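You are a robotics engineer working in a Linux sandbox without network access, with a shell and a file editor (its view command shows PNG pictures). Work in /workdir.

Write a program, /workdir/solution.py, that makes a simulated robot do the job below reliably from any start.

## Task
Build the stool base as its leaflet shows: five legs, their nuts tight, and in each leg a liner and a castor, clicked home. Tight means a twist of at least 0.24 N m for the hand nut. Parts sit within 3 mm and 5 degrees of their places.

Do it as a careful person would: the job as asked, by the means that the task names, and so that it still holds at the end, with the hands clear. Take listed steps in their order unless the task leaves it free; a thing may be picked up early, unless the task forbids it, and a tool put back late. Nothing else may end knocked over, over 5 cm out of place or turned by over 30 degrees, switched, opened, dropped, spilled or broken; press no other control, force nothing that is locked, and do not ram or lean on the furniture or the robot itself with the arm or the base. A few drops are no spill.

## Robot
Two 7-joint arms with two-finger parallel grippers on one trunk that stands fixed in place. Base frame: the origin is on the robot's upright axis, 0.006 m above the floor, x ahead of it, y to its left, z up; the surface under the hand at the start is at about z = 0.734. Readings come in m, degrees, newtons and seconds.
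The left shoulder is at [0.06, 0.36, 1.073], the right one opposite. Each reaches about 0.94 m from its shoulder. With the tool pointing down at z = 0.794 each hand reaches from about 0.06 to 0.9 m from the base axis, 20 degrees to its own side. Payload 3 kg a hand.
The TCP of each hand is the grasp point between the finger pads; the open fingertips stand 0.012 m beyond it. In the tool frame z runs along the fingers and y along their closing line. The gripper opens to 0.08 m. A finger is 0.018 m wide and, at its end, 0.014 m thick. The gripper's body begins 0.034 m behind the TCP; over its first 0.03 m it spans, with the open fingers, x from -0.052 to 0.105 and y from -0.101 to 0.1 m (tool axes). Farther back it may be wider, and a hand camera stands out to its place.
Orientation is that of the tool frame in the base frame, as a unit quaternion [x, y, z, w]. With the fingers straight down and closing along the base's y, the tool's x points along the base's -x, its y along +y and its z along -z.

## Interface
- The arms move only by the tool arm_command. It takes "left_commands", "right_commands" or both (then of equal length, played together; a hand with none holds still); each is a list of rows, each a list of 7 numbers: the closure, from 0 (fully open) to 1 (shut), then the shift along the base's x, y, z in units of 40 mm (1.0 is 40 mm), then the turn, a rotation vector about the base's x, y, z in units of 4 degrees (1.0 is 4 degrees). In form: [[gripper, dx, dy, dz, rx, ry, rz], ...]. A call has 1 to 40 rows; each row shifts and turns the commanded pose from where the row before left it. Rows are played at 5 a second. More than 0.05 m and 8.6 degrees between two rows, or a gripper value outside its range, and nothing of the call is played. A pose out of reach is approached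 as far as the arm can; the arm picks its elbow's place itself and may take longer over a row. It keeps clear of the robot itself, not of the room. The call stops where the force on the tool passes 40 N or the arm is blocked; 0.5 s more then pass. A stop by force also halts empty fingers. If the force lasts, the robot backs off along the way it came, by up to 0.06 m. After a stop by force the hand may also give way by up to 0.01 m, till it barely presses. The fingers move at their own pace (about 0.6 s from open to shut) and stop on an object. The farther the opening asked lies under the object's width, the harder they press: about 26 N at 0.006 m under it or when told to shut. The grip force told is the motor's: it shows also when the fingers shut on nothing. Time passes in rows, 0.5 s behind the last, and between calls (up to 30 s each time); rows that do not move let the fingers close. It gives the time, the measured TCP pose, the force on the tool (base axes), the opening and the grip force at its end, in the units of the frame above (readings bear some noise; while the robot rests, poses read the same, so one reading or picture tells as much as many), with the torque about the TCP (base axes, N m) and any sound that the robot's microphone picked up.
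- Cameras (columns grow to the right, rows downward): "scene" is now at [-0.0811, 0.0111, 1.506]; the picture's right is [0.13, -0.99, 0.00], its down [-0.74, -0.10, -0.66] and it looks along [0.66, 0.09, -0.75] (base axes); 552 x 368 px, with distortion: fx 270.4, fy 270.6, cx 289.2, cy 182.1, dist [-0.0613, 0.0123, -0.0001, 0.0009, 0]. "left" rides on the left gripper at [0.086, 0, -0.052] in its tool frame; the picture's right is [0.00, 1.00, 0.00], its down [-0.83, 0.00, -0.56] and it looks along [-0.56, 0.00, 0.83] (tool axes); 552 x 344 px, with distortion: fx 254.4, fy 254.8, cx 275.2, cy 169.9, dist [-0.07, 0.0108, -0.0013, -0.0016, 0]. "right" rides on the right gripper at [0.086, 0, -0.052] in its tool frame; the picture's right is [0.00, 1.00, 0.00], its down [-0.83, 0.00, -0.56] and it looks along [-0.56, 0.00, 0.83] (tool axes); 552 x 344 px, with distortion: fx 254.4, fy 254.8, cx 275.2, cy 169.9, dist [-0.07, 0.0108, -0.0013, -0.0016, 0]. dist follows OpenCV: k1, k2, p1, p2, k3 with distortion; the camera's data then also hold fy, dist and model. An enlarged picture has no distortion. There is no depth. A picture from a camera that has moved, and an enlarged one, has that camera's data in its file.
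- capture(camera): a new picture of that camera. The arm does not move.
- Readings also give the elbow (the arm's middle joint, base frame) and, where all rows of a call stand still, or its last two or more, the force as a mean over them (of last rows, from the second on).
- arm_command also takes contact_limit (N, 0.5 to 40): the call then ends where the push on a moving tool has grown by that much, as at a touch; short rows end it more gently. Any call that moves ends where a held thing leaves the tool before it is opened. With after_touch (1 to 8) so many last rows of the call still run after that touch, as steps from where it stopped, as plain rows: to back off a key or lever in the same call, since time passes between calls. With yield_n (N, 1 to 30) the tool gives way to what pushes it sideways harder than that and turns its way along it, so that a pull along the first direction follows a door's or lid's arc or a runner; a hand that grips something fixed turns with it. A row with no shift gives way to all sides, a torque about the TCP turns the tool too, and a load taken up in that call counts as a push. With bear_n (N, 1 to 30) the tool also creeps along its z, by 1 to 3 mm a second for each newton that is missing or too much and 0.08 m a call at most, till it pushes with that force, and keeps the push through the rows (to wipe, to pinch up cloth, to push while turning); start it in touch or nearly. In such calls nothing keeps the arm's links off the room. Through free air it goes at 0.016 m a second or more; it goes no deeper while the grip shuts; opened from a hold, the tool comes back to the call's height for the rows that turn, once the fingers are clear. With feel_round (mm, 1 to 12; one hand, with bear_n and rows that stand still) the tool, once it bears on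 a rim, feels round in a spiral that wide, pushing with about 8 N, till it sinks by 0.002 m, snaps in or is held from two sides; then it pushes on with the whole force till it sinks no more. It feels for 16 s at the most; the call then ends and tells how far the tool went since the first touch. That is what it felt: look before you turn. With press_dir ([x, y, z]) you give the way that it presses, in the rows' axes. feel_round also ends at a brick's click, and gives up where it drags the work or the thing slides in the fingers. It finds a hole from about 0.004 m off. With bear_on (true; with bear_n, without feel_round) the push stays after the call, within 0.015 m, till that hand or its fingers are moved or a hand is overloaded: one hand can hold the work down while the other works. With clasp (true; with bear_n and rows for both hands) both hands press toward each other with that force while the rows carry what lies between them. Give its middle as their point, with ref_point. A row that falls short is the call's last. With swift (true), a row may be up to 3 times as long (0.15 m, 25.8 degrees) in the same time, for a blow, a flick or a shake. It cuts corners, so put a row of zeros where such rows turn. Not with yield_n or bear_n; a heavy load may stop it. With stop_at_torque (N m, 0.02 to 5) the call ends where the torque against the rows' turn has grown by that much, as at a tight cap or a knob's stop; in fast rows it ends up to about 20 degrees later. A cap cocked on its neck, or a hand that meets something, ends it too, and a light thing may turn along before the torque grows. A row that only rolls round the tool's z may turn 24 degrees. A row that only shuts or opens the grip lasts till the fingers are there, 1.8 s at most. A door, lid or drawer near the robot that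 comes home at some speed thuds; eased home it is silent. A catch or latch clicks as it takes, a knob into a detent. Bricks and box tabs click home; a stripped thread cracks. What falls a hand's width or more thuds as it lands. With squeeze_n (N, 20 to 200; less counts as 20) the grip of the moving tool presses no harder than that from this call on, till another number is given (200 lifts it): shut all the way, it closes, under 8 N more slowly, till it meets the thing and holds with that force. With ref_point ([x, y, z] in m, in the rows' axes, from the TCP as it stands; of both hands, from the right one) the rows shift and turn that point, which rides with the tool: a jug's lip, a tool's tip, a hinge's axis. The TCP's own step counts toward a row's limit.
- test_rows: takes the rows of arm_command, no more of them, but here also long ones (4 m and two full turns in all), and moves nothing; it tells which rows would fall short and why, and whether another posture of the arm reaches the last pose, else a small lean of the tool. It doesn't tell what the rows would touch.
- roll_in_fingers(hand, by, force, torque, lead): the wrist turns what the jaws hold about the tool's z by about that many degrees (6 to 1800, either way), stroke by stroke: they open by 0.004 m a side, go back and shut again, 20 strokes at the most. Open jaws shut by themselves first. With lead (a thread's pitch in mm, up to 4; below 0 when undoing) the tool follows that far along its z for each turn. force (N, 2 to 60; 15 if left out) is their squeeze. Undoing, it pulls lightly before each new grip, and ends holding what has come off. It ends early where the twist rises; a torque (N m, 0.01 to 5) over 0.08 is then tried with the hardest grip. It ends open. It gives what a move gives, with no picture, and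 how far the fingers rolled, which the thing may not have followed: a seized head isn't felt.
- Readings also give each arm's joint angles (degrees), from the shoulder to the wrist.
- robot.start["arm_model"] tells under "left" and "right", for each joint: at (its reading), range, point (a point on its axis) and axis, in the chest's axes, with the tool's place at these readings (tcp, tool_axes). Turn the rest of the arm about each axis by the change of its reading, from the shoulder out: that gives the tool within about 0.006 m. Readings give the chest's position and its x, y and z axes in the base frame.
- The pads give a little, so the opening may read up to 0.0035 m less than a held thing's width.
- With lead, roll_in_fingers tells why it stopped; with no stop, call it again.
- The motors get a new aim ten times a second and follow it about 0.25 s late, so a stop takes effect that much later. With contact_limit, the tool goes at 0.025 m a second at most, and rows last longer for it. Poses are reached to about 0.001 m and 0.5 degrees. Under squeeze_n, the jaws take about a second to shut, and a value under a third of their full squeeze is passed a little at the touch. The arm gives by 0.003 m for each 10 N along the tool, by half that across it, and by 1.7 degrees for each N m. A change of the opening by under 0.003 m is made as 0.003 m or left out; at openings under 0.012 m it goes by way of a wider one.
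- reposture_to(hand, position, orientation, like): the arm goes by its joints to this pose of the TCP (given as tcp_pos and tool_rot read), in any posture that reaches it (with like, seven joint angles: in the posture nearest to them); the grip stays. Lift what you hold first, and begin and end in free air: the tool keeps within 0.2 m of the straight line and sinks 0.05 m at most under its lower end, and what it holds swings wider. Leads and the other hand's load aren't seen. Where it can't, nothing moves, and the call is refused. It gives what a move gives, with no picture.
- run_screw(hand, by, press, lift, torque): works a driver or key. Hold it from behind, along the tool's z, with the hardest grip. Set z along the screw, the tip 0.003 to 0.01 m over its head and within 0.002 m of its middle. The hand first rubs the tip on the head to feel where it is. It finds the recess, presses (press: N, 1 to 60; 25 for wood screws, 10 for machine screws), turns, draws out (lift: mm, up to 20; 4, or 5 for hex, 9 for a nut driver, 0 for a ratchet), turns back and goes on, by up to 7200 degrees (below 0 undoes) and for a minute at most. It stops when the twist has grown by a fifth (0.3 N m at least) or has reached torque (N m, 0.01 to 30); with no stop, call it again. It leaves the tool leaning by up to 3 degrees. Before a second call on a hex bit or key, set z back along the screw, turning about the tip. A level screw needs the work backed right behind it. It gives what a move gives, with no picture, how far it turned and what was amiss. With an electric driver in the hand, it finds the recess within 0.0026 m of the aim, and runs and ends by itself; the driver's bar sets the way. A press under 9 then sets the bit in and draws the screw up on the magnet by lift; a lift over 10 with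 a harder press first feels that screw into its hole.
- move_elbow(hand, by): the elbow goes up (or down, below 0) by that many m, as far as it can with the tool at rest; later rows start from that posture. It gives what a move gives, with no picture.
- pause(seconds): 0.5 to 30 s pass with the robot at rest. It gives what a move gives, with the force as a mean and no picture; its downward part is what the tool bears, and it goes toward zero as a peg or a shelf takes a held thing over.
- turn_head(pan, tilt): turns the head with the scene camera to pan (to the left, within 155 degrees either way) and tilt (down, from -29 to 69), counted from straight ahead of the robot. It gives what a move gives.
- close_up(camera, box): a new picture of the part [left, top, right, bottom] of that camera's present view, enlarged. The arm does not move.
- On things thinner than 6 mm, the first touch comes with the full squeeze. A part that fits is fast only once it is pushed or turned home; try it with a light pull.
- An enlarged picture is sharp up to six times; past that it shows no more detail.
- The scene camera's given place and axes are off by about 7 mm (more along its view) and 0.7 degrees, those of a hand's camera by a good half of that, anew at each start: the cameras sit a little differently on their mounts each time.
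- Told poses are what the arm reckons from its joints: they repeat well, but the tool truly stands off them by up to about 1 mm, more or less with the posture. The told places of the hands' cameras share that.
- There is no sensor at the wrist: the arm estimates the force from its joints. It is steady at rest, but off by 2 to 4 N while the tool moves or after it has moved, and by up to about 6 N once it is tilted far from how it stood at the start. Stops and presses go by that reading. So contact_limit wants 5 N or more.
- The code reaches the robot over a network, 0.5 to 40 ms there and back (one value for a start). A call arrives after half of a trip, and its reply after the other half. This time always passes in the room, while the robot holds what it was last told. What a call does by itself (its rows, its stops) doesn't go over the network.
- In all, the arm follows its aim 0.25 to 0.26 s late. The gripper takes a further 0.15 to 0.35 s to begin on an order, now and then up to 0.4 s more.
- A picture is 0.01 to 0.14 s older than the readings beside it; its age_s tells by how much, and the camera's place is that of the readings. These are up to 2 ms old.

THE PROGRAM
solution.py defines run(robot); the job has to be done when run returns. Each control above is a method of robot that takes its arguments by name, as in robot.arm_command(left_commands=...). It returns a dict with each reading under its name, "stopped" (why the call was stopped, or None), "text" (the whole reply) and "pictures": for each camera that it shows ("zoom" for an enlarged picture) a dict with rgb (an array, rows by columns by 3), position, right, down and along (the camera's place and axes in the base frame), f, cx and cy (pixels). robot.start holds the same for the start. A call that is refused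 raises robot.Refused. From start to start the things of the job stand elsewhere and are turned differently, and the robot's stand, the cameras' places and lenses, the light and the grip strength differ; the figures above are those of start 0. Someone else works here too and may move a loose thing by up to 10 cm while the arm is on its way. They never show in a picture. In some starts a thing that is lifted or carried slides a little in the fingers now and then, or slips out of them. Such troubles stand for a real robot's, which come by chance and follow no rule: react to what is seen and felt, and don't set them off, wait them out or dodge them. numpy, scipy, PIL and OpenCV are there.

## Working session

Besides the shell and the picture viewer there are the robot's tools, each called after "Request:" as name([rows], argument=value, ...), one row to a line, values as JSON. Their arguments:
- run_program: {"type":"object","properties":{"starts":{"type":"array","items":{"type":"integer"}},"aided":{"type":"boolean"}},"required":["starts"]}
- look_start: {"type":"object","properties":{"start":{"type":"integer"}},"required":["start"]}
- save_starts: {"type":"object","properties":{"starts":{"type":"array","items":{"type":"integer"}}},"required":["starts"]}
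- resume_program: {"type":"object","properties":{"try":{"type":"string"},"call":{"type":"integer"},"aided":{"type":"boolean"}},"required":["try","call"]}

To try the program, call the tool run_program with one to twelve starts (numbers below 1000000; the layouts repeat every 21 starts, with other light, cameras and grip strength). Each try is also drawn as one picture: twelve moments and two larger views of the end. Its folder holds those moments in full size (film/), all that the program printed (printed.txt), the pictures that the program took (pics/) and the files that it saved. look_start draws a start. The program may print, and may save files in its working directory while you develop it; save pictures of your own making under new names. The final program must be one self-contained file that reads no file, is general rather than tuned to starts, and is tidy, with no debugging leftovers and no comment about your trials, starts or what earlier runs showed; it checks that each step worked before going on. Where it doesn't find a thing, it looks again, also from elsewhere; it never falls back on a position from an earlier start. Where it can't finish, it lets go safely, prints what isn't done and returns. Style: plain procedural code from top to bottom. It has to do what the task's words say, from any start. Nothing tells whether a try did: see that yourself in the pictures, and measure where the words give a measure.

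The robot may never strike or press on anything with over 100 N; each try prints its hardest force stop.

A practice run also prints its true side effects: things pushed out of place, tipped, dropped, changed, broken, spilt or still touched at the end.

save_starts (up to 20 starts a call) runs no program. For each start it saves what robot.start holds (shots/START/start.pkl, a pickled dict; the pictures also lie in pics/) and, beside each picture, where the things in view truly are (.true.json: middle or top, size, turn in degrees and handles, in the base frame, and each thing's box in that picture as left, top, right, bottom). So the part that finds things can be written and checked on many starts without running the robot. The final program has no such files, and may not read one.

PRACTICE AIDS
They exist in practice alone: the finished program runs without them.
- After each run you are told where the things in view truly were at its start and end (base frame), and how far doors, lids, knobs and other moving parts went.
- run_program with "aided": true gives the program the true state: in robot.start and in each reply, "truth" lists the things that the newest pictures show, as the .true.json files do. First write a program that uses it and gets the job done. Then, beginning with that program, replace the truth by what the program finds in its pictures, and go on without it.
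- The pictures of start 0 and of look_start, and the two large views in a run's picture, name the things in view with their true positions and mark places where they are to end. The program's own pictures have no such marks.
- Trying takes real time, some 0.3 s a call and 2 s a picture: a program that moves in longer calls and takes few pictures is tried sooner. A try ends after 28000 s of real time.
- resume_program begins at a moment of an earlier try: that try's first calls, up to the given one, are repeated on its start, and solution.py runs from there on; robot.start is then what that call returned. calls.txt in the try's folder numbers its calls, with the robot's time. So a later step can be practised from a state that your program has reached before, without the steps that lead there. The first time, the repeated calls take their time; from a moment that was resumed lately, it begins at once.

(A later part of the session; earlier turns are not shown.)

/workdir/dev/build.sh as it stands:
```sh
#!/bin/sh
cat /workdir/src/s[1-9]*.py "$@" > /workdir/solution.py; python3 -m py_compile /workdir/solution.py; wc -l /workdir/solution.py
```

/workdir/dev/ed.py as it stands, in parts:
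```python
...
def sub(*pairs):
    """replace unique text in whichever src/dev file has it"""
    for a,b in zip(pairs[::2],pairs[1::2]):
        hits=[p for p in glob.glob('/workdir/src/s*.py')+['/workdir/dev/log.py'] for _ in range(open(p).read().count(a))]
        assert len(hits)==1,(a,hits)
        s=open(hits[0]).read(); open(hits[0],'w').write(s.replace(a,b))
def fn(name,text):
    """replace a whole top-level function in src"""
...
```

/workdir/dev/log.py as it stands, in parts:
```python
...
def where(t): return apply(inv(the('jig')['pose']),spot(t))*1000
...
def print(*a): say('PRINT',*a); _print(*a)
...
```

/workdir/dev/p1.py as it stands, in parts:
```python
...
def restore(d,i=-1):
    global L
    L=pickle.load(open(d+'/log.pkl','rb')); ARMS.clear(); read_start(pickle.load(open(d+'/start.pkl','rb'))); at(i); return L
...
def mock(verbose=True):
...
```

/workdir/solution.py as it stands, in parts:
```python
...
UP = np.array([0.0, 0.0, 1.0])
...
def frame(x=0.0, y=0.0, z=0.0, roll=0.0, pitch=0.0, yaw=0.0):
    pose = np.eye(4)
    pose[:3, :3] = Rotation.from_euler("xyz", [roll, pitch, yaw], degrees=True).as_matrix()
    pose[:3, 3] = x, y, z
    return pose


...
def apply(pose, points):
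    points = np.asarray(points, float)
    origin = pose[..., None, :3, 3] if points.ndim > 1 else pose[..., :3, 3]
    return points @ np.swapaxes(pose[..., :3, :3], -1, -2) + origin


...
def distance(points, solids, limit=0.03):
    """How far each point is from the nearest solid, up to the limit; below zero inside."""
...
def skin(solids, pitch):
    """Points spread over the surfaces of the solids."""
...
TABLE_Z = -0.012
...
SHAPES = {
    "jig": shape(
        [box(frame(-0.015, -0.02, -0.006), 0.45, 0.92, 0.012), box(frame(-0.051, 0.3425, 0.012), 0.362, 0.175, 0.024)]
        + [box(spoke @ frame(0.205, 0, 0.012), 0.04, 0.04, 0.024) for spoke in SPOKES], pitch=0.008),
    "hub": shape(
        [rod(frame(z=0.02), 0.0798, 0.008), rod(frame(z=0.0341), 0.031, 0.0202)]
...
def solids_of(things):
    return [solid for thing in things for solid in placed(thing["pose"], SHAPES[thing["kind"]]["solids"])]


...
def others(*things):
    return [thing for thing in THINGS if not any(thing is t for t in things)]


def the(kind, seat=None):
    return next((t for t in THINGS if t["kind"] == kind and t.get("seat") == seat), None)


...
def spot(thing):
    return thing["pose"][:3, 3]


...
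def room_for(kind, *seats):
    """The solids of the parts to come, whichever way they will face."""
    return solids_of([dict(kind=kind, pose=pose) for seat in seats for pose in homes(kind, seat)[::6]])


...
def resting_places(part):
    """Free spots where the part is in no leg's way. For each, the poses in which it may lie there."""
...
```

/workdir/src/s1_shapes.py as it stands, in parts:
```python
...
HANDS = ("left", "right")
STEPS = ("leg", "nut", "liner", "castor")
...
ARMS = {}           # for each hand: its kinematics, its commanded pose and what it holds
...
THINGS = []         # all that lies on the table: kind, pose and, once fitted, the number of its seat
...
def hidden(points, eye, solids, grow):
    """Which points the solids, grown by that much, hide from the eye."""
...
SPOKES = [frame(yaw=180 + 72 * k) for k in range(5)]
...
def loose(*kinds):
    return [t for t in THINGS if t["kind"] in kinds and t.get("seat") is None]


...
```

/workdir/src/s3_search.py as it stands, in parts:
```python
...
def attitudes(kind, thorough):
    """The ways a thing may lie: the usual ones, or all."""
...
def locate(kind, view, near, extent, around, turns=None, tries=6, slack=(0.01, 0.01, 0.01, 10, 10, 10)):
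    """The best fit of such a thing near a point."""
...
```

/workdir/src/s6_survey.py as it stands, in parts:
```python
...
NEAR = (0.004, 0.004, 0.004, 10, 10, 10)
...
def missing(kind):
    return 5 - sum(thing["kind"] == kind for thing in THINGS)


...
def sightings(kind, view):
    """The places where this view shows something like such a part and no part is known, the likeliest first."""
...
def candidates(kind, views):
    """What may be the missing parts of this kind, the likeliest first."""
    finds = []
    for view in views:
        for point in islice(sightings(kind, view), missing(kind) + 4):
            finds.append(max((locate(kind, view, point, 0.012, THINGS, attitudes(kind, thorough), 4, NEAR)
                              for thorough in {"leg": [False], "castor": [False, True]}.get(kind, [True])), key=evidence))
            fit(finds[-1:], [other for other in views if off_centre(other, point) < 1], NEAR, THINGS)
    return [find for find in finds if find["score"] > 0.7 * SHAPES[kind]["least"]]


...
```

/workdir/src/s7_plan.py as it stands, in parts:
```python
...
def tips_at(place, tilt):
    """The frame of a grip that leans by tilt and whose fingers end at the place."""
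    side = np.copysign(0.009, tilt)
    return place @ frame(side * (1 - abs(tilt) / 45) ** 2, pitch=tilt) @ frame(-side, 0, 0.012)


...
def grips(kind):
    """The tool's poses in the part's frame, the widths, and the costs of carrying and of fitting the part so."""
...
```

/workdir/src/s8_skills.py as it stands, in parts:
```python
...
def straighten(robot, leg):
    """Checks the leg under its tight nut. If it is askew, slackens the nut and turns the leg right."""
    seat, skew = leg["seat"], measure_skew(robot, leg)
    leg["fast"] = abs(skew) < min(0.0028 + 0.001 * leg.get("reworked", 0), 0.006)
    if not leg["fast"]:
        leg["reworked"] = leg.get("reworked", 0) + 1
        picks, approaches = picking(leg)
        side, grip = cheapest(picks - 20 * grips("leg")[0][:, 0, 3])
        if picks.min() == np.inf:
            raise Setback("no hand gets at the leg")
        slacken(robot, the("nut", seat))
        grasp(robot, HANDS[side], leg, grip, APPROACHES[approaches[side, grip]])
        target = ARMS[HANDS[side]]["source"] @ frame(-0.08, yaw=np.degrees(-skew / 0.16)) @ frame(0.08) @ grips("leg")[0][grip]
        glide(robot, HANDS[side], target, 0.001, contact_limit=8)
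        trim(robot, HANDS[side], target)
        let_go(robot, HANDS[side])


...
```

```bash
cd /workdir/dev; cat ed.py; cat > e11.py <<'E'
from ed import *
fn('resting_places','''def resting_places(part):
    """Free spots on the table, the board and the rack, in no leg's way. For each, the poses the part may lie in."""
    jig, kind = the("jig"), part["kind"]
    rests = {"leg": [frame(z=0.012)], "nut": [frame(z=0.0085)], "liner": [frame(z=0.02), frame(z=0.013, pitch=90)],
             "castor": [frame(z=0.0224, roll=90), frame(z=0.0224, roll=-90),
                        frame(z=0.025, pitch=-85), frame(z=0.025, pitch=56)]}[kind]
    grids = [(2, np.arange(-0.22, -0.13, 0.02), np.arange(0.52, 0.63, 0.02), [TABLE_Z]),
             (12, np.arange(-0.19, 0.15, 0.015), np.arange(-0.4, 0.22, 0.015), [0]),
             (2, np.arange(-0.167, 0.07, 0.076), [0.31], [0.024])]
    around = solids_of(others(part, jig)) + room_for("leg", *range(5)) + room_for("castor", *range(5))
    body, places = skin(SHAPES[kind]["solids"], 0.01), []
    for level, (most, *grid) in enumerate(grids):
        points, solids = apply(jig["pose"], list(product(*grid))), solids_of([jig])[level:] + around
        room = distance(points + 0.024 * UP, solids, 0.09) - 0.03 * norm(points - spot(jig) + (0.15, 0, 0), axis=1)
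        for _ in range(most):
            if room.max() > 0.03:
                point = points[room.argmax()]
                room[norm(points - point, axis=1) < 0.11] = 0
                poses = np.array([frame(*point, yaw=yaw) @ rest for rest in rests for yaw in range(0, 360, 30)])
                places.append(poses[distance(apply(poses, body), solids).min(1) > 0.014])
    return [poses for poses in places if len(poses)]
''')
E
python3 e11.py; sh build.sh; awk 'length>120{print FILENAME":"FNR": "$0}' ../src/*.py; python3 -m pyflakes ../solution.py
```

```text
import glob
def sub(*pairs):
    """replace unique text in whichever src/dev file has it"""
    for a,b in zip(pairs[::2],pairs[1::2]):
        hits=[p for p in glob.glob('/workdir/src/s*.py')+['/workdir/dev/log.py'] for _ in range(open(p).read().count(a))]
        assert len(hits)==1,(a,hits)
        s=open(hits[0]).read(); open(hits[0],'w').write(s.replace(a,b))
def fn(name,text):
    """replace a whole top-level function in src"""
    import re
    for p in glob.glob('/workdir/src/s*.py'):
        s=open(p).read(); m=re.search(r'^def '+name+r'\(.*?(?=^\n\n\S|\Z)',s,re.S|re.M)
        if m:
            new=text.strip('\n')+'\n' if text else ''
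            open(p,'w').write(s[:m.start()]+new+s[m.end()+(0 if text else 2):]); return
    raise KeyError(name)
1724 /workdir/solution.py
../src/s6_survey.py:54:     covered = np.mean([hidden(eyes, point + 0.4 * radius * spoke[:3, 0] + 0.005 * UP, solids, 0) for spoke in SPOKES], 0)
../src/s6_survey.py:160:                               for thorough in {"leg": [False], "castor": [False, True]}.get(kind, [True])), key=evidence))
../src/s7_plan.py:18:         return [(tips_at(frame(x, 0, z), tilt), 0.032, (x / 0.07) ** 2 + extra) for z, extra in ((-0.009, 0), (-0.003, 1))
../src/s8_skills.py:287:     fit([hub, leg, *nuts], views, (0.002, 0.002, 0.0003, 0.01, 0.01, 2), THINGS, (0.006, 0.004, 0.003, 0.002, 0.001, 0.001))
../src/s8_skills.py:305:         target = ARMS[HANDS[side]]["source"] @ frame(-0.08, yaw=np.degrees(-skew / 0.16)) @ frame(0.08) @ grips("leg")[0][grip]
python3.13: No module named pyflakes
```

```bash
cd /workdir/dev; cat > e12.py <<'E'
from ed import *
sub('''    covered = np.mean([hidden(eyes, point + 0.4 * radius * spoke[:3, 0] + 0.005 * UP, solids, 0) for spoke in SPOKES], 0)
''','''    marks = [point + 0.4 * radius * spoke[:3, 0] + 0.005 * UP for spoke in SPOKES]
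    covered = np.mean([hidden(eyes, mark, solids, 0) for mark in marks], 0)
''','''    finds = []
    for view in views:
        for point in islice(sightings(kind, view), missing(kind) + 4):
            finds.append(max((locate(kind, view, point, 0.012, THINGS, attitudes(kind, thorough), 4, NEAR)
                              for thorough in {"leg": [False], "castor": [False, True]}.get(kind, [True])), key=evidence))
''','''    finds = []
    ways = [attitudes(kind, thorough) for thorough in {"leg": [False], "castor": [False, True]}.get(kind, [True])]
    for view in views:
        for point in islice(sightings(kind, view), missing(kind) + 4):
            finds.append(max((locate(kind, view, point, 0.012, THINGS, way, 4, NEAR) for way in ways), key=evidence))
''','''        return [(tips_at(frame(x, 0, z), tilt), 0.032, (x / 0.07) ** 2 + extra) for z, extra in ((-0.009, 0), (-0.003, 1))
                for x''','''        return [(tips_at(frame(x, 0, z), tilt), 0.032, (x / 0.07) ** 2 + extra)
                for z, extra in ((-0.009, 0), (-0.003, 1))
                for x''','''THINGS, (0.006, 0.004, 0.003, 0.002, 0.001, 0.001))
    aside''','''THINGS,
        (0.006, 0.004, 0.003, 0.002, 0.001, 0.001))
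    aside''','''        target = ARMS[HANDS[side]]["source"] @ frame(-0.08, yaw=np.degrees(-skew / 0.16)) @ frame(0.08) @ grips("leg")[0][grip]
''','''        about_stud = frame(-0.08, yaw=np.degrees(-skew / 0.16)) @ frame(0.08)
        target = ARMS[HANDS[side]]["source"] @ about_stud @ grips("leg")[0][grip]
''')
E
python3 e12.py; sh build.sh log.py; awk 'length>120{print FILENAME":"FNR": "$0}' ../src/*.py
cat > q.py <<'E'
import sys; sys.argv=['x']
exec(open('p1.py').read())
restore('../runs/026_start79')
for t in loose(*STEPS): print(t['kind'],where(t['pose']),t['pose'][:3,2].round(2), t.get('seat'))
mock()
E
python3 q.py; ./o 026_start79 "PLAN|PRINT" | tail -22
```

```text
1829 /workdir/solution.py
castor [-225.  557.   13.] [ 0.16 -0.01 -0.99] None
castor 0 castor [-225.  557.   13.] left cost 7.8 grip [ 0. 16.  0.] 50 0 lean 31 cam-0.5 slant -6 -> None [-220.  620.   10.] lean 60 cam+0.9 slant 0 10.2s
castor 0 castor [-220.  620.   10.] left cost 3.4 grip [0. 0. 0.] 50 0 lean 30 cam+0.5 slant -0 -> 0 [-206.  -10.   88.] lean 60 cam-0.9 slant 0 0.9s
#1343 PLAN liner 1 liner [99 337 29] left cost 0.2 grip [0 0 9] 26 0 lean 0 cam-0.0 -> 1 lean 0 cam-0.0 3s
#1415 PLAN liner 0 liner [-53 336 29] left cost 0.2 grip [1 1 11] 26 0 lean 10 cam+0.2 -> 0 lean 10 cam+0.2 2s
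#1480 PLAN castor 2 castor [-39 400 56] left cost 1.6 grip [-13 0 0] 45 0 lean 30 cam-0.5 -> 2 lean 30 cam-0.5 8s
#1522 PLAN castor 3 castor [20 201 23] left cost 4.9 grip [0 -16 0] 50 0 lean 30 cam+0.5 -> 3 lean 61 cam-0.8 slant 15 4s
#1570 PLAN castor 4 castor [-160 111 23] left cost 6.0 grip [0 -16 0] 50 0 lean 30 cam+0.5 -> 4 lean 60 cam-0.9 8s
#1613 PLAN castor 1 castor [75 144 23] left cost 7.0 grip [0 -16 0] 50 0 lean 30 cam+0.5 -> 1 lean 61 cam-0.8 slant 15 1s
#1660 PRINT castor 1: no way was found to bring a castor there
#1668 PRINT castor 1: no way was found to bring a castor there
#1674 PRINT castor 1: no way was found to bring a castor there
#1680 PRINT castor 1: no way was found to bring a castor there
#1686 PRINT castor 1: no way was found to bring a castor there
#1692 PRINT castor 1: no way was found to bring a castor there
#1698 PRINT castor 1: no way was found to bring a castor there
#1704 PRINT castor 1: no way was found to bring a castor there
#1710 PRINT castor 1: no way was found to bring a castor there
#1716 PRINT castor 1: no way was found to bring a castor there
#1722 PRINT castor 1: no way was found to bring a castor there
#1728 PRINT castor 1: no way was found to bring a castor there
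#1734 PRINT castor 1: no way was found to bring a castor there
#1740 PRINT castor 1: no way was found to bring a castor there
#1746 PRINT castor 1: no way was found to bring a castor there
#1746 PRINT Not done: castor 1
```

Request:
run_program(starts=[79,1016,2141,1003,3001,3013,3014,3015,3016,3017,3018,3020], aided=true)

```text
start 79: the program ran to its end; ended at 2418 s after 1885 calls; force stops 0; side effects: none; picture: runs/027_start79/film.png
truly, at the start (base frame, m): stool leg middle [0.431, -0.309, 0.761], turned -92.0 degrees; socket liner middle [0.45, 0.389, 0.769], turned -92.0 degrees; stool leg middle [0.501, -0.311, 0.761], turned -92.0 degrees; socket liner middle [0.526, 0.387, 0.769], turned -92.0 degrees; stool leg middle [0.571, -0.313, 0.761], turned -92.0 degrees; socket liner middle [0.602, 0.385, 0.769], turned -92.0 degrees; stool leg middle [0.653, -0.213, 0.761], turned 83.0 degrees; socket liner middle [0.678, 0.383, 0.769], turned -92.0 degrees; stool leg middle [0.744, -0.202, 0.761], turned 78.0 degrees; socket liner middle [0.754, 0.381, 0.769], turned -92.0 degrees; hand nut middle [0.448, 0.33, 0.782], turned -92.0 degrees; new castor middle [0.579, 0.186, 0.772], turned 118.0 degrees; hand nut middle [0.524, 0.328, 0.782], turned -92.0 degrees; new castor middle [0.434, 0.61, 0.775], turned -92.0 degrees; hand nut middle [0.6, 0.326, 0.782], turned -92.0 degrees; new castor middle [0.618, 0.448, 0.79], turned -92.0 degrees
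truly, at the end (base frame, m): stool leg middle [0.511, 0.052, 0.785], turned 178.0 degrees; socket liner middle [0.431, 0.054, 0.793], turned -121.0 degrees; new castor middle [0.44, 0.045, 0.823], turned -135.0 degrees; lever middle [0.567, -0.644, 0.774], turned -92.0 degrees
The stool base is built.

start 1016: the program ran to its end; ended at 2175 s after 1793 calls; force stops 0; side effects: none; picture: runs/027_start1016/film.png
truly, at the start (base frame, m): stool leg middle [0.453, -0.088, 0.769], turned 93.0 degrees; socket liner middle [0.431, 0.497, 0.777], turned -89.0 degrees; stool leg middle [0.512, -0.2, 0.769], turned -89.0 degrees; socket liner middle [0.507, 0.498, 0.777], turned -89.0 degrees; stool leg middle [0.582, -0.199, 0.769], turned -89.0 degrees; socket liner middle [0.583, 0.499, 0.777], turned -89.0 degrees; stool leg middle [0.652, -0.198, 0.769], turned -89.0 degrees; socket liner middle [0.659, 0.5, 0.777], turned -89.0 degrees; stool leg middle [0.778, -0.166, 0.769], turned -99.0 degrees; socket liner middle [0.735, 0.502, 0.777], turned -89.0 degrees; hand nut middle [0.432, 0.438, 0.79], turned -89.0 degrees; new castor middle [0.406, 0.625, 0.772], turned 100.0 degrees; hand nut middle [0.508, 0.439, 0.79], turned -89.0 degrees; new castor middle [0.52, 0.561, 0.799], turned -89.0 degrees; hand nut middle [0.584, 0.44, 0.79], turned -89.0 degrees; new castor middle [0.518, 0.379, 0.78], turned -97.0 degrees
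truly, at the end (base frame, m): socket liner middle [0.426, 0.16, 0.801], turned -110.0 degrees; stool leg middle [0.507, 0.161, 0.793], turned -179.0 degrees; new castor middle [0.42, 0.171, 0.831], turned 31.0 degrees
nut 5: the nut has slipped out of the fingers
nut 2: the fingers did not get the nut
nut 1: the nut is not where it was
The stool base is built.

start 2141: the program ran to its end; ended at 2050 s after 1663 calls; force stops 0; side effects: none; picture: runs/027_start2141/film.png
truly, at the start (base frame, m): stool leg middle [0.381, -0.262, 0.772], turned 107.0 degrees; socket liner middle [0.326, 0.414, 0.78], turned -84.0 degrees; stool leg middle [0.478, -0.197, 0.772], turned -83.0 degrees; socket liner middle [0.402, 0.422, 0.78], turned -84.0 degrees; stool leg middle [0.538, -0.266, 0.772], turned -84.0 degrees; socket liner middle [0.477, 0.43, 0.78], turned -84.0 degrees; stool leg middle [0.608, -0.259, 0.772], turned -84.0 degrees; socket liner middle [0.553, 0.437, 0.78], turned -84.0 degrees; stool leg middle [0.761, -0.134, 0.772], turned 163.0 degrees; socket liner middle [0.628, 0.445, 0.78], turned -84.0 degrees; hand nut middle [0.332, 0.355, 0.792], turned -84.0 degrees; new castor middle [0.377, 0.223, 0.782], turned 91.0 degrees; hand nut middle [0.408, 0.363, 0.792], turned -84.0 degrees; new castor middle [0.429, 0.254, 0.782], turned -76.0 degrees; hand nut middle [0.483, 0.371, 0.792], turned -84.0 degrees; new castor middle [0.485, 0.494, 0.801], turned -84.0 degrees
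truly, at the end (base frame, m): stool leg middle [0.431, 0.087, 0.796], turned -174.0 degrees; socket liner middle [0.351, 0.078, 0.804], turned -84.0 degrees; new castor middle [0.342, 0.087, 0.834], turned 45.0 degrees; glass cloth middle [0.607, 0.702, 0.757], its own corners [[0.424, 0.804, 0.75], [0.448, 0.557, 0.751], [0.794, 0.594, 0.753], [0.765, 0.844, 0.753]], 69% lying open
The stool base is built.

start 1003: the program ran to its end; ended at 2257 s after 1800 calls; force stops 0; side effects: none; picture: runs/027_start1003/film.png
truly, at the start (base frame, m): stool leg middle [0.431, -0.309, 0.758], turned -92.0 degrees; socket liner middle [0.45, 0.39, 0.766], turned -92.0 degrees; stool leg middle [0.501, -0.311, 0.758], turned -92.0 degrees; socket liner middle [0.526, 0.388, 0.766], turned -92.0 degrees; stool leg middle [0.571, -0.312, 0.758], turned -92.0 degrees; socket liner middle [0.602, 0.385, 0.766], turned -92.0 degrees; stool leg middle [0.653, -0.213, 0.758], turned 83.0 degrees; socket liner middle [0.677, 0.383, 0.766], turned -92.0 degrees; stool leg middle [0.744, -0.201, 0.758], turned 78.0 degrees; socket liner middle [0.753, 0.381, 0.766], turned -92.0 degrees; hand nut middle [0.448, 0.331, 0.779], turned -92.0 degrees; new castor middle [0.579, 0.186, 0.769], turned 118.0 degrees; hand nut middle [0.524, 0.329, 0.779], turned -92.0 degrees; new castor middle [0.433, 0.61, 0.772], turned -92.0 degrees; hand nut middle [0.6, 0.327, 0.779], turned -92.0 degrees; new castor middle [0.618, 0.448, 0.787], turned -92.0 degrees
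truly, at the end (base frame, m): stool leg middle [0.51, 0.05, 0.782], turned 179.0 degrees; socket liner middle [0.43, 0.052, 0.79], turned 122.0 degrees; new castor middle [0.423, 0.041, 0.82], turned 150.0 degrees; lever middle [0.567, -0.643, 0.771], turned -92.0 degrees
castor 5: the castor has slipped out of the fingers
The stool base is built.

start 3001: the program ran to its end; ended at 2074 s after 1691 calls; force stops 0; side effects: none; picture: runs/027_start3001/film.png
truly, at the start (base frame, m): stool leg middle [0.437, -0.214, 0.759], turned -92.0 degrees; socket liner middle [0.46, 0.484, 0.767], turned -92.0 degrees; stool leg middle [0.507, -0.216, 0.759], turned -92.0 degrees; socket liner middle [0.536, 0.482, 0.767], turned -92.0 degrees; stool leg middle [0.577, -0.218, 0.759], turned -92.0 degrees; socket liner middle [0.612, 0.479, 0.767], turned -92.0 degrees; stool leg middle [0.647, -0.221, 0.759], turned -92.0 degrees; socket liner middle [0.688, 0.477, 0.767], turned -92.0 degrees; stool leg middle [0.809, -0.175, 0.759], turned 3.0 degrees; hand nut middle [0.458, 0.425, 0.779], turned -92.0 degrees; new castor middle [0.456, 0.63, 0.757], turned -57.0 degrees; hand nut middle [0.534, 0.423, 0.779], turned -92.0 degrees; new castor middle [0.495, 0.221, 0.769], turned -177.0 degrees; hand nut middle [0.61, 0.42, 0.779], turned -92.0 degrees; new castor middle [0.461, 0.358, 0.769], turned -41.0 degrees; hand nut middle [0.686, 0.418, 0.779], turned -92.0 degrees
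truly, at the end (base frame, m): socket liner middle [0.439, 0.149, 0.791], turned -89.0 degrees; stool leg middle [0.519, 0.146, 0.783], turned 178.0 degrees; new castor middle [0.432, 0.16, 0.821], turned 29.0 degrees
The stool base is built.

start 3013: the program ran to its end; ended at 2321 s after 1792 calls; force stops 1, the hardest at 40 N; side effects: none; picture: runs/027_start3013/film.png
truly, at the start (base frame, m): stool leg middle [0.517, -0.338, 0.766], turned -84.0 degrees; socket liner middle [0.45, 0.358, 0.774], turned -84.0 degrees; stool leg middle [0.587, -0.331, 0.766], turned -84.0 degrees; socket liner middle [0.525, 0.365, 0.774], turned -84.0 degrees; stool leg middle [0.657, -0.324, 0.766], turned -84.0 degrees; socket liner middle [0.601, 0.372, 0.774], turned -84.0 degrees; stool leg middle [0.728, -0.224, 0.766], turned -82.0 degrees; socket liner middle [0.676, 0.38, 0.774], turned -84.0 degrees; stool leg middle [0.8, -0.225, 0.766], turned -79.0 degrees; socket liner middle [0.752, 0.387, 0.774], turned -84.0 degrees; hand nut middle [0.455, 0.299, 0.787], turned -84.0 degrees; new castor middle [0.517, 0.17, 0.777], turned -128.0 degrees; hand nut middle [0.531, 0.306, 0.787], turned -84.0 degrees; new castor middle [0.449, 0.493, 0.765], turned 8.0 degrees; hand nut middle [0.607, 0.314, 0.787], turned -84.0 degrees; new castor middle [0.618, 0.238, 0.79], turned 95.0 degrees
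truly, at the end (base frame, m): stool leg middle [0.552, 0.03, 0.79], turned -175.0 degrees; socket liner middle [0.472, 0.023, 0.798], turned -40.0 degrees; new castor middle [0.463, 0.032, 0.828], turned 44.0 degrees
leg 5: the fingers did not get the leg
The stool base is built.

start 3014: the program ran to its end; ended at 2036 s after 1610 calls; force stops 0; side effects: none; picture: runs/027_start3014/film.png
truly, at the start (base frame, m): stool leg middle [0.464, -0.162, 0.773], turned -85.0 degrees; socket liner middle [0.406, 0.534, 0.781], turned -85.0 degrees; stool leg middle [0.534, -0.157, 0.773], turned -85.0 degrees; socket liner middle [0.482, 0.54, 0.781], turned -85.0 degrees; stool leg middle [0.6, -0.179, 0.773], turned 97.0 degrees; socket liner middle [0.557, 0.546, 0.781], turned -85.0 degrees; stool leg middle [0.673, -0.145, 0.773], turned -85.0 degrees; socket liner middle [0.633, 0.553, 0.781], turned -85.0 degrees; stool leg middle [0.8, -0.086, 0.773], turned -64.0 degrees; socket liner middle [0.709, 0.559, 0.781], turned -85.0 degrees; hand nut middle [0.411, 0.475, 0.793], turned -85.0 degrees; new castor middle [0.415, 0.598, 0.802], turned -85.0 degrees; hand nut middle [0.487, 0.481, 0.793], turned -85.0 degrees; new castor middle [0.457, 0.293, 0.783], turned 20.0 degrees; hand nut middle [0.562, 0.488, 0.793], turned -85.0 degrees; new castor middle [0.611, 0.676, 0.772], turned 118.0 degrees
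truly, at the end (base frame, m): socket liner middle [0.423, 0.196, 0.805], turned -69.0 degrees; stool leg middle [0.503, 0.203, 0.797], turned -175.0 degrees; new castor middle [0.414, 0.206, 0.834], turned 44.0 degrees
The stool base is built.

start 3015: the program ran to its end; ended at 2140 s after 1728 calls; force stops 1, the hardest at 40 N; side effects: none; picture: runs/027_start3015/film.png
truly, at the start (base frame, m): stool leg middle [0.493, -0.223, 0.772], turned -84.0 degrees; socket liner middle [0.421, 0.472, 0.78], turned -84.0 degrees; stool leg middle [0.563, -0.216, 0.772], turned -84.0 degrees; socket liner middle [0.497, 0.479, 0.78], turned -84.0 degrees; stool leg middle [0.632, -0.209, 0.772], turned -84.0 degrees; socket liner middle [0.572, 0.487, 0.78], turned -84.0 degrees; stool leg middle [0.704, -0.193, 0.772], turned 106.0 degrees; socket liner middle [0.648, 0.495, 0.78], turned -84.0 degrees; stool leg middle [0.848, -0.124, 0.772], turned -118.0 degrees; socket liner middle [0.723, 0.503, 0.78], turned -84.0 degrees; hand nut middle [0.427, 0.413, 0.793], turned -84.0 degrees; new castor middle [0.438, 0.636, 0.771], turned 176.0 degrees; hand nut middle [0.503, 0.421, 0.793], turned -84.0 degrees; new castor middle [0.542, 0.575, 0.795], turned -164.0 degrees; hand nut middle [0.578, 0.429, 0.793], turned -84.0 degrees; new castor middle [0.587, 0.283, 0.783], turned 144.0 degrees
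truly, at the end (base frame, m): socket liner middle [0.446, 0.134, 0.804], turned 171.0 degrees; stool leg middle [0.526, 0.143, 0.796], turned -174.0 degrees; new castor middle [0.437, 0.143, 0.834], turned 44.0 degrees
castor 1: the castor has slipped out of the fingers
The stool base is built.

start 3016: the program ran to its end; ended at 250 s after 562 calls; force stops 0; side effects: none; picture: runs/027_start3016/film.png
truly, at the start (base frame, m): stool leg middle [0.494, -0.2, 0.757], turned -85.0 degrees; socket liner middle [0.534, 0.469, 0.765], turned -93.0 degrees; stool leg middle [0.566, -0.232, 0.757], turned -93.0 degrees; socket liner middle [0.609, 0.465, 0.765], turned -93.0 degrees; stool leg middle [0.636, -0.236, 0.757], turned -93.0 degrees; socket liner middle [0.685, 0.461, 0.765], turned -93.0 degrees; stool leg middle [0.706, -0.239, 0.757], turned -93.0 degrees; socket liner middle [0.761, 0.457, 0.765], turned -93.0 degrees; stool leg middle [0.807, -0.187, 0.757], turned 78.0 degrees; socket liner middle [0.837, 0.453, 0.765], turned -93.0 degrees; hand nut middle [0.53, 0.41, 0.777], turned -93.0 degrees; new castor middle [0.481, 0.271, 0.767], turned -174.0 degrees; hand nut middle [0.606, 0.406, 0.777], turned -93.0 degrees; new castor middle [0.584, 0.608, 0.755], turned -40.0 degrees; hand nut middle [0.682, 0.402, 0.777], turned -93.0 degrees; new castor middle [0.596, 0.294, 0.767], turned 108.0 degrees
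truly, at the end (base frame, m): stool leg middle [0.636, -0.236, 0.757], turned -93.0 degrees; stool leg middle [0.706, -0.239, 0.757], turned -93.0 degrees; stool leg middle [0.807, -0.187, 0.757], turned 78.0 degrees
is out of the left arm's reach
leg 1: a pose is out of the left arm's reach
leg 3: a pose is out of the left arm's reach
leg 3: a pose is out of the left arm's reach
leg 3: a pose is out of the left arm's reach
leg 3: a pose is out of the left arm's reach
leg 3: a pose is out of the left arm's reach
leg 4: a pose is out of the left arm's reach
leg 4: a pose is out of the left arm's reach
leg 4: a pose is out of the left arm's reach
leg 4: a pose is out of the left arm's reach
leg 4: a pose is out of the left arm's reach
leg 5: a pose is out of the left arm's reach
leg 5: a pose is out of the left arm's reach
leg 5: a pose is out of the left arm's reach
leg 5: a pose is out of the left arm's reach
leg 5: a pose is out of the left arm's reach
leg 2: a pose is out of the left arm's reach
leg 2: a pose is out of the left arm's reach
leg 2: a pose is out of the left arm's reach
leg 2: a pose is out of the left arm's reach
leg 2: a pose is out of the left arm's reach
leg 1: a pose is out of the left arm's reach
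leg 1: a pose is out of the left arm's reach
leg 1: a pose is out of the left arm's reach
leg 1: a pose is out of the left arm's reach
leg 1: a pose is out of the left arm's reach
leg 3: a pose is out of the left arm's reach
leg 3: a pose is out of the left arm's reach
leg 3: a pose is out of the left arm's reach
leg 3: a pose is out of the left arm's reach
leg 3: a pose is out of the left arm's reach
leg 4: a pose is out of the left arm's reach
leg 4: a pose is out of the left arm's reach
leg 4: a pose is out of the left arm's reach
leg 4: a pose is out of the left arm's reach
leg 4: a pose is out of the left arm's reach
leg 5: a pose is out of the left arm's reach
leg 5: a pose is out of the left arm's reach
leg 5: a pose is out of the left arm's reach
leg 5: a pose is out of the left arm's reach
leg 5: a pose is out of the left arm's reach
leg 2: a pose is out of the left arm's reach
leg 2: a pose is out of the left arm's reach
leg 2: a pose is out of the left arm's reach
leg 2: a pose is out of the left arm's reach
leg 2: a pose is out of the left arm's reach
leg 1: a pose is out of the left arm's reach
leg 1: a pose is out of the left arm's reach
leg 1: a pose is out of the left arm's reach
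leg 1: a pose is out of the left arm's reach
leg 1: a pose is out of the left arm's reach
Not done: leg 1, leg 2, leg 3, leg 4, leg 5, nut 1, nut 2, nut 3, nut 4, nut 5, liner 1, liner 2, liner 3, liner 4, liner 5, castor 1, castor 2, castor 3, castor 4, castor 5

start 3017: the program ran to its end; ended at 2299 s after 1808 calls; force stops 0; side effects: none; picture: runs/027_start3017/film.png
truly, at the start (base frame, m): stool leg middle [0.443, -0.324, 0.764], turned -94.0 degrees; socket liner middle [0.491, 0.373, 0.772], turned -94.0 degrees; stool leg middle [0.492, -0.183, 0.764], turned -11.0 degrees; socket liner middle [0.567, 0.368, 0.772], turned -94.0 degrees; stool leg middle [0.559, -0.363, 0.764], turned -106.0 degrees; socket liner middle [0.643, 0.363, 0.772], turned -94.0 degrees; stool leg middle [0.82, -0.35, 0.764], turned -78.0 degrees; socket liner middle [0.718, 0.358, 0.772], turned -94.0 degrees; stool leg middle [0.695, -0.255, 0.764], turned -119.0 degrees; socket liner middle [0.794, 0.352, 0.772], turned -94.0 degrees; hand nut middle [0.487, 0.314, 0.785], turned -94.0 degrees; new castor middle [0.51, 0.435, 0.794], turned -94.0 degrees; hand nut middle [0.563, 0.309, 0.785], turned -94.0 degrees; new castor middle [0.461, 0.215, 0.775], turned -162.0 degrees; hand nut middle [0.639, 0.304, 0.785], turned -94.0 degrees; new castor middle [0.579, 0.498, 0.763], turned -48.0 degrees
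truly, at the end (base frame, m): stool leg middle [0.538, 0.032, 0.788], turned 176.0 degrees; socket liner middle [0.457, 0.038, 0.796], turned 131.0 degrees; new castor middle [0.451, 0.049, 0.826], turned 30.0 degrees; lever middle [0.565, -0.664, 0.777], turned -94.0 degrees
The stool base is built.

start 3018: the program ran to its end; ended at 2499 s after 2086 calls; force stops 0; side effects: none; picture: runs/027_start3018/film.png
truly, at the start (base frame, m): stool leg middle [0.546, -0.332, 0.757], turned -84.0 degrees; socket liner middle [0.478, 0.364, 0.765], turned -84.0 degrees; stool leg middle [0.616, -0.325, 0.757], turned -84.0 degrees; socket liner middle [0.553, 0.371, 0.765], turned -84.0 degrees; stool leg middle [0.686, -0.318, 0.757], turned -84.0 degrees; socket liner middle [0.629, 0.378, 0.765], turned -84.0 degrees; stool leg middle [0.755, -0.311, 0.757], turned -84.0 degrees; socket liner middle [0.705, 0.386, 0.765], turned -84.0 degrees; stool leg middle [0.898, -0.201, 0.757], turned -12.0 degrees; socket liner middle [0.78, 0.393, 0.765], turned -84.0 degrees; hand nut middle [0.483, 0.305, 0.778], turned -84.0 degrees; new castor middle [0.547, 0.072, 0.769], turned 161.0 degrees; hand nut middle [0.559, 0.312, 0.778], turned -84.0 degrees; new castor middle [0.499, 0.141, 0.768], turned 125.0 degrees; hand nut middle [0.635, 0.32, 0.778], turned -84.0 degrees; new castor middle [0.482, 0.497, 0.76], turned 84.0 degrees
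truly, at the end (base frame, m): stool leg middle [0.581, 0.035, 0.781], turned -174.0 degrees; socket liner middle [0.501, 0.027, 0.789], turned -71.0 degrees; new castor middle [0.492, 0.036, 0.819], turned 45.0 degrees
leg 2: the leg could not be set in place
The stool base is built.

start 3020: the program ran to its end; ended at 259 s after 574 calls; force stops 0; side effects: none; picture: runs/027_start3020/film.png
truly, at the start (base frame, m): stool leg middle [0.463, -0.122, 0.771], turned 77.0 degrees; socket liner middle [0.552, 0.424, 0.782], turned -95.0 degrees; stool leg middle [0.569, -0.199, 0.774], turned -100.0 degrees; socket liner middle [0.628, 0.418, 0.782], turned -95.0 degrees; stool leg middle [0.637, -0.284, 0.774], turned -95.0 degrees; socket liner middle [0.703, 0.412, 0.782], turned -95.0 degrees; stool leg middle [0.706, -0.289, 0.774], turned -95.0 degrees; socket liner middle [0.779, 0.406, 0.782], turned -95.0 degrees; stool leg middle [0.863, -0.302, 0.774], turned 168.0 degrees; socket liner middle [0.855, 0.4, 0.782], turned -95.0 degrees; hand nut middle [0.547, 0.365, 0.794], turned -95.0 degrees; new castor middle [0.576, 0.294, 0.784], turned 165.0 degrees; hand nut middle [0.623, 0.359, 0.794], turned -95.0 degrees; new castor middle [0.676, 0.497, 0.799], turned -163.0 degrees; hand nut middle [0.699, 0.353, 0.794], turned -95.0 degrees; new castor middle [0.536, 0.169, 0.784], turned 173.0 degrees
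truly, at the end (base frame, m): stool leg middle [0.637, -0.284, 0.774], turned -95.0 degrees; stool leg middle [0.706, -0.289, 0.774], turned -95.0 degrees; stool leg middle [0.863, -0.302, 0.774], turned 168.0 degrees; lever middle [0.616, -0.614, 0.787], turned -95.0 degrees
is out of the left arm's reach
leg 1: a pose is out of the left arm's reach
leg 3: a pose is out of the left arm's reach
leg 3: a pose is out of the left arm's reach
leg 3: a pose is out of the left arm's reach
leg 3: a pose is out of the left arm's reach
leg 3: a pose is out of the left arm's reach
leg 4: a pose is out of the left arm's reach
leg 4: a pose is out of the left arm's reach
leg 4: a pose is out of the left arm's reach
leg 4: a pose is out of the left arm's reach
leg 4: a pose is out of the left arm's reach
leg 5: a pose is out of the left arm's reach
leg 5: a pose is out of the left arm's reach
leg 5: a pose is out of the left arm's reach
leg 5: a pose is out of the left arm's reach
leg 5: a pose is out of the left arm's reach
leg 2: a pose is out of the left arm's reach
leg 2: a pose is out of the left arm's reach
leg 2: a pose is out of the left arm's reach
leg 2: a pose is out of the left arm's reach
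leg 2: a pose is out of the left arm's reach
leg 1: a pose is out of the left arm's reach
leg 1: a pose is out of the left arm's reach
leg 1: a pose is out of the left arm's reach
leg 1: a pose is out of the left arm's reach
leg 1: a pose is out of the left arm's reach
leg 3: a pose is out of the left arm's reach
leg 3: a pose is out of the left arm's reach
leg 3: a pose is out of the left arm's reach
leg 3: a pose is out of the left arm's reach
leg 3: a pose is out of the left arm's reach
leg 4: a pose is out of the left arm's reach
leg 4: a pose is out of the left arm's reach
leg 4: a pose is out of the left arm's reach
leg 4: a pose is out of the left arm's reach
leg 4: a pose is out of the left arm's reach
leg 5: a pose is out of the left arm's reach
leg 5: a pose is out of the left arm's reach
leg 5: a pose is out of the left arm's reach
leg 5: a pose is out of the left arm's reach
leg 5: a pose is out of the left arm's reach
leg 2: a pose is out of the left arm's reach
leg 2: a pose is out of the left arm's reach
leg 2: a pose is out of the left arm's reach
leg 2: a pose is out of the left arm's reach
leg 2: a pose is out of the left arm's reach
leg 1: a pose is out of the left arm's reach
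leg 1: a pose is out of the left arm's reach
leg 1: a pose is out of the left arm's reach
leg 1: a pose is out of the left arm's reach
leg 1: a pose is out of the left arm's reach
Not done: leg 1, leg 2, leg 3, leg 4, leg 5, nut 1, nut 2, nut 3, nut 4, nut 5, liner 1, liner 2, liner 3, liner 4, liner 5, castor 1, castor 2, castor 3, castor 4, castor 5
```

```bash
cd /workdir/dev; ./o 027_start3016 | head -22; echo; ./o 027_start3020 | head -22; for r in 3013 3015; do echo == $r; ./o 027_start$r | grep -B8 -A8 "STOP" | head -60; done
```

```text
#49 inspect v26 leg [102 -303 12] 0.68>0.69 moved 2 seat None err [-0.4 1.3 -0.8] tilt 0/0
#53 inspect v28 leg [4 -363 12] 0.62>0.59 moved 4 seat None err [-0.2 -0.9 -0.8] tilt 0/0
#57 inspect v30 leg [-208 -334 12] 0.75>0.57 moved 2 seat None err [1 -0.4 -0.9] tilt 0/0
#61 inspect v32 leg [-66 -362 12] 0.60>0.53 moved 3 seat None err [0 -0.1 -0.8] tilt 0/0
#65 inspect v34 leg [-136 -362 12] 0.66>0.52 moved 2 seat None err [0 -0.3 -0.9] tilt 0/0
#71 inspect v36 castor [176 303 23] 0.60>0.68 moved 6 seat None err [322.1 110.9 0.4] tilt 90/90
#75 inspect v38 castor [-236 130 23] 0.60>0.65 moved 3 seat None err [-0.9 0.4 0.2] tilt 90/90
#79 inspect v40 castor [-174 476 11] 0.69>0.69 moved 3 seat None err [-0.2 0.5 0] tilt 90/90
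#83 inspect v42 castor [-122 157 23] 0.64>0.66 moved 2 seat None err [-0.3 -0.1 0.1] tilt 90/90
#87 inspect v44 castor [194 160 22] 0.62>0.60 moved 5 seat None err [312.2 -19.1 -0.9] tilt 90/90
#91 inspect v46 liner [100 336 28] 0.90>0.76 moved 9 seat None err [-0.3 0.1 -0.8] tilt 0/0
#95 inspect v48 liner [24 336 28] 0.88>0.84 moved 5 seat None err [-0.2 0.3 -0.8] tilt 0/0
#99 inspect v50 liner [-52 337 28] 0.87>0.84 moved 4 seat None err [0.4 0.4 -0.1] tilt 0/0
#103 inspect v52 liner [-128 337 28] 0.88>0.60 moved 5 seat None GONE err [-0.1 0.5 -0.4] tilt 0/0
#107 inspect v54 liner [-204 337 28] 0.88>0.60 moved 3 seat None GONE err [-0.2 0.6 -0.2] tilt 0/0
#111 inspect v56 liner [-129 337 28] 0.86>0.70 moved 3 seat None err [-0.2 0.6 -0.5] tilt 0/0
#111 PRINT leg 3: a pose is out of the left arm's reach
#118 PRINT leg 3: a pose is out of the left arm's reach
#124 PRINT leg 3: a pose is out of the left arm's reach
#130 PRINT leg 3: a pose is out of the left arm's reach
#136 PRINT leg 3: a pose is out of the left arm's reach
#142 PRINT leg 4: a pose is out of the left arm's reach

#48 inspect v26 leg [4 -363 13] 0.65>0.65 moved 3 seat None err [0.5 -1.1 0] tilt 0/0
#52 inspect v28 leg [-67 -362 14] 0.61>0.63 moved 3 seat None err [-1 -0.3 0.7] tilt 1/0
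#56 inspect v30 leg [-252 -213 10] 0.71>0.67 moved 1 seat None err [-0.2 0.3 0.3] tilt 18/19
#60 inspect v32 leg [-139 -282 13] 0.65>0.55 moved 3 seat None err [0.9 -0.3 0.2] tilt 0/0
#64 inspect v34 leg [161 -362 14] 0.61>0.64 moved 3 seat None err [-0.6 0.3 0.8] tilt 0/0
#71 inspect v36 castor [199 231 23] 0.62>0.57 moved 7 seat None err [272.2 -223.4 -15.2] tilt 90/30
#75 inspect v38 castor [117 172 22] 0.55>0.51 moved 3 seat None err [273.7 -51.3 -0.6] tilt 90/90
#79 inspect v40 castor [-85 414 48] 0.62>0.56 moved 7 seat None err [-1 0 -1.7] tilt 30/30
#83 inspect v42 castor [-158 215 23] 0.58>0.57 moved 7 seat None err [0.7 -0.2 0.1] tilt 90/90
#87 inspect v44 castor [-189 88 23] 0.62>0.65 moved 4 seat None err [0.2 -0.8 -0.4] tilt 90/90
#91 inspect v46 liner [100 336 28] 0.86>0.90 moved 6 seat None err [0.3 -0.5 -0.8] tilt 0/0
#95 inspect v48 liner [24 337 28] 0.87>0.81 moved 5 seat None err [0.5 0 -0.8] tilt 0/0
#99 inspect v50 liner [-53 337 28] 0.86>0.86 moved 4 seat None err [0.6 -0.4 -1.3] tilt 0/0
#103 inspect v52 liner [-129 337 28] 0.86>0.85 moved 4 seat None err [-0.7 -0.7 -1.3] tilt 0/0
#107 inspect v54 liner [-205 337 28] 0.84>0.82 moved 1 seat None err [-0.2 -0.4 -1.3] tilt 0/0
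#111 inspect v56 nut [24 278 33] 0.60>0.72 moved 4 seat None err [75.9 -6.4 0.1] tilt 0/0
#115 inspect v58 nut [-53 278 32] 0.58>0.54 moved 1 seat None err [-0.3 -0.1 -0.8] tilt 0/0
#119 inspect v60 nut [99 278 32] 0.56>0.65 moved 4 seat None err [151.4 -11.8 -0.7] tilt 0/0
#123 inspect v62 nut [-205 278 33] 0.60>0.63 moved 3 seat None err [0.2 -0.5 -0.6] tilt 0/0
#123 PRINT leg 3: a pose is out of the left arm's reach
#130 PRINT leg 3: a pose is out of the left arm's reach
#136 PRINT leg 3: a pose is out of the left arm's reach
== 3013
#1379 carry 462 mm 8 s [0.5 -0.9 0.2 -0.3 -0.1 -0.3]
#1380 hold v221 0.61 n161 [-0.7 -0.4 0.3 0.3 -0.3 0.1] open 0.0249 err [-0.1 -0.5 -0.6] tilt 1/0
#1381 sight v222 0.61 n144 [-0.2 0 0.2 0]
#1383 hold v223 0.61 n161 [0.2 0.2 0.1 -0.1 0 0.1] open 0.0249 err [0.1 -0.8 -0.4] tilt 0/0
#1384 sight v224 0.59 n249 [-0.2 0 0.1 0]
#1404 push p19 short -1.3 from [0.1 -0.2] end [-0.1 -0.1 -1.3 -0.2 -0.2 0] F [1.2 0.3 29.5] open 24.9 12:4 -1:8 -1:11 -1:16 -1:20 -1:20 -1:26 -1:28 -1:30
#1408 confirm v225 liner True 0.84 [-0.4 -0.2 0 0 0 0] err [0.2 0.1 -0.1] tilt 0/0
#1414 confirm v226 liner True 0.82 [0.9 -0.4 0 0 0 0] err [1.1 -0.3 -0.1] tilt 0/0
#1430 STOP arm_command stopped in row 3 (right hand): the force on the tool passed its limit at 40 N (the readings are from after the stop); the commanded pose is now the me
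#1430 push p20 short 0.3 from [-0.1 0.4] end [0 0.6 0.3 0.2 0 0] F [1.7 0.4 32.8] open 0.0 0:3 0:5 0:10 0:13 0:18 0:21 0:25 0:29 0:30 0:33
#1434 confirm v227 liner True 0.83 [0.3 -0.1 0 0 0 0] err [1.4 -1.4 0.1] tilt 0/0
#1434 DONE liner 0 wall 3528
#1442 PLAN castor 2 castor [-117 80 26] right cost 1.4 grip [-13 0 0] 45 0 lean 12 cam+0.2 -> 2 lean 40 cam-0.6 4s
#1446 confirm v234 castor True 0.43 [0.6 -0.6 0.1 0 0 -0.4] err [0.3 -1 -0.7] tilt 52/52
#1459 carry 369 mm 8 s [0 -0.7 0.4 0.2 0.1 -0.2]
#1460 hold v235 0.47 n159 [-0.8 -0.5 0.9 -0.6 1.8 0.2] open 0.0451 err [1.2 -0.3 -0.9] tilt 2/0
#1461 sight v236 0.80 n118 [0.6 0.2 0.4 0]
== 3015
#1302 carry 567 mm 11 s [0.7 0 -0.6 -0.2 0.2 0.1]
#1303 hold v209 0.58 n152 [-0.7 0 0.4 -0.2 -0.2 0] open 0.0237 err [-0.7 -0.3 0] tilt 1/0
#1304 sight v210 0.63 n148 [0.6 -1.4 -0.2 0]
#1306 hold v211 0.61 n152 [-0.2 0.1 -0.3 -0.3 -0.1 -0.1] open 0.0237 err [-0.5 -0.5 -0.6] tilt 0/0
#1307 sight v212 0.63 n248 [-0.1 0 0 0]
#1327 push p17 short -1.6 from [0.2 -0.1] end [-0.7 0.3 -1.6 -0.2 0.1 0.1] F [1.3 -0.3 28.1] open 23.7 15:3 10:5 8:8 7:10 5:12 5:14 3:13 0:14 -1:14 -1:18 -1:21 -1:24 -1:27 -1:27 -2:28
#1331 confirm v213 liner True 0.83 [0.4 0 -0.2 0 0 0] err [0.3 -1 0.6] tilt 0/0
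#1337 confirm v214 liner True 0.81 [-0.6 0.6 -0.1 0 0 0] err [-0.3 -0.4 0.5] tilt 0/0
#1354 STOP arm_command stopped in row 3 (right hand): the force on the tool passed its limit at 40 N (the readings are from after the stop); the commanded pose is now the me
#1354 push p18 short -0.5 from [0 -0.1] end [0.1 0.3 -0.5 0.2 -0.2 0] F [3.6 2.9 31.8] open 0.0 -0:6 -0:8 -0:13 -0:16 -0:19 -0:22 -0:26 -0:29 -0:31 -0:32
#1358 confirm v215 liner True 0.81 [-0.1 0.1 -0.1 0 0 0] err [-0.4 -0.3 0.7] tilt 0/0
#1358 DONE liner 1 wall 3349
#1358 PLAN liner 0 liner [-205 337 28] left cost 0.6 grip [-2 0 12] 26 0 lean 20 cam+0.3 -> 0 lean 20 cam+0.3 1s
#1363 confirm v216 liner True 0.85 [0.1 0 0.1 0 0 0] err [0.1 0 -0.3] tilt 0/0
#1372 carry 339 mm 8 s [0.2 0.2 -0.1 0 0 0.1]
#1373 hold v217 0.63 n138 [-0.1 -0.2 0.2 0.3 0.3 0.1] open 0.0237 err [-0.1 -0.1 -0.5] tilt 0/1
#1374 sight v218 0.53 n111 [-0.8 0.1 0 0]
--
#1584 hold v251 0.62 n138 [0 0 0.1 0.3 -0.3 0.1] open 0.049 err [-252.8 -91.7 26.2] tilt 0/0
#1585 sight v252 0.73 n246 [-0.5 -0.5 -0.5 0]
#1605 TEXT heard: snap
#1606 push p24 short 0.1 from [0.3 0.2] end [-0.4 -0.4 0.1 0.6 -0.4 -0.1] F [1.4 -3.6 16.9] open 49.0 1:5 1:9 1:13 0:15 0:17
#1610 confirm v253 castor True 0.61 [-0.8 0 0 0 0 -0.6] err [-253.5 -92.2 -0.6] tilt 0/0
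#1610 DONE castor 1 wall 3805
#1610 PLAN castor 0 castor [-160 109 23] left cost 6.1 grip [0 -16 0] 50 0 lean 30 cam+0.5 -> 0 lean 61 cam-0.8 slant -15 1s
#1614 confirm v254 castor True 0.78 [0.2 -0.5 -0.1 0 0 0.2] err [-0.5 -0.9 -0.6] tilt 90/90
#1623 STOP arm_command stopped in row 7 (left hand): the held thing left the tool; the commanded pose is now the measured one
#1623 PRINT castor 1: the castor has slipped out of the fingers
#1635 inspect v261 castor [-155 109 23] 0.69>0.70 moved 4 seat None err [-0.5 -0.3 -1] tilt 90/90
#1635 PLAN castor 0 castor [-155 109 23] left cost 5.4 grip [0 -16 0] 50 0 lean 0 cam+0.0 -> None lean 0 cam-0.0 13s
#1638 confirm v263 castor True 0.67 [0 -0.1 0 0 0 0.1] err [-0.5 -0.4 -0.9] tilt 90/90
#1651 carry 295 mm 8 s [-0.4 -0.8 -0.4 -0.2 0 -0.3]
#1652 hold v264 0.57 n232 [0.1 0.2 -0.3 -0.1 -0.1 -0.1] open 0.0495 err [-0.2 -0.7 -0.3] tilt 90/90
#1665 push p25 short 0.6 from [0.1 -0.4] end [0.3 0.2 0.6 0 -0.2 0.3] F [2.2 2.1 7.7] open 49.5 1:4 1:6 1:6 1:8
#1669 confirm v265 castor True 0.69 [0.9 -0.1 0.1 -0.1 0 0.2] err [0.4 -1 -0.5] tilt 90/90
```

```bash
cd /workdir/dev; cat > q.py <<'E'
import sys; sys.argv=['x']
exec(open('p1.py').read())
for r in ('3016','3020'):
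    restore('../runs/027_start'+r)
    for t in THINGS[2:]:
        if not t['sure']: print(t['kind'],where(t['pose']),t['pose'][:3,2].round(2), t.get('seat'),t['score'],t['seen'],spot(t))
E
python3 q.py
```

```text
liner [312. -84.  -7.] [ 0.58 -0.03  0.82] None 0.4912408945060379 384 [1.03 0.02 0.74]
nut [303. -71.  -6.] [ 0.56 -0.05  0.83] None 0.5762262338873817 190 [ 1.03 -0.02  0.75]
```

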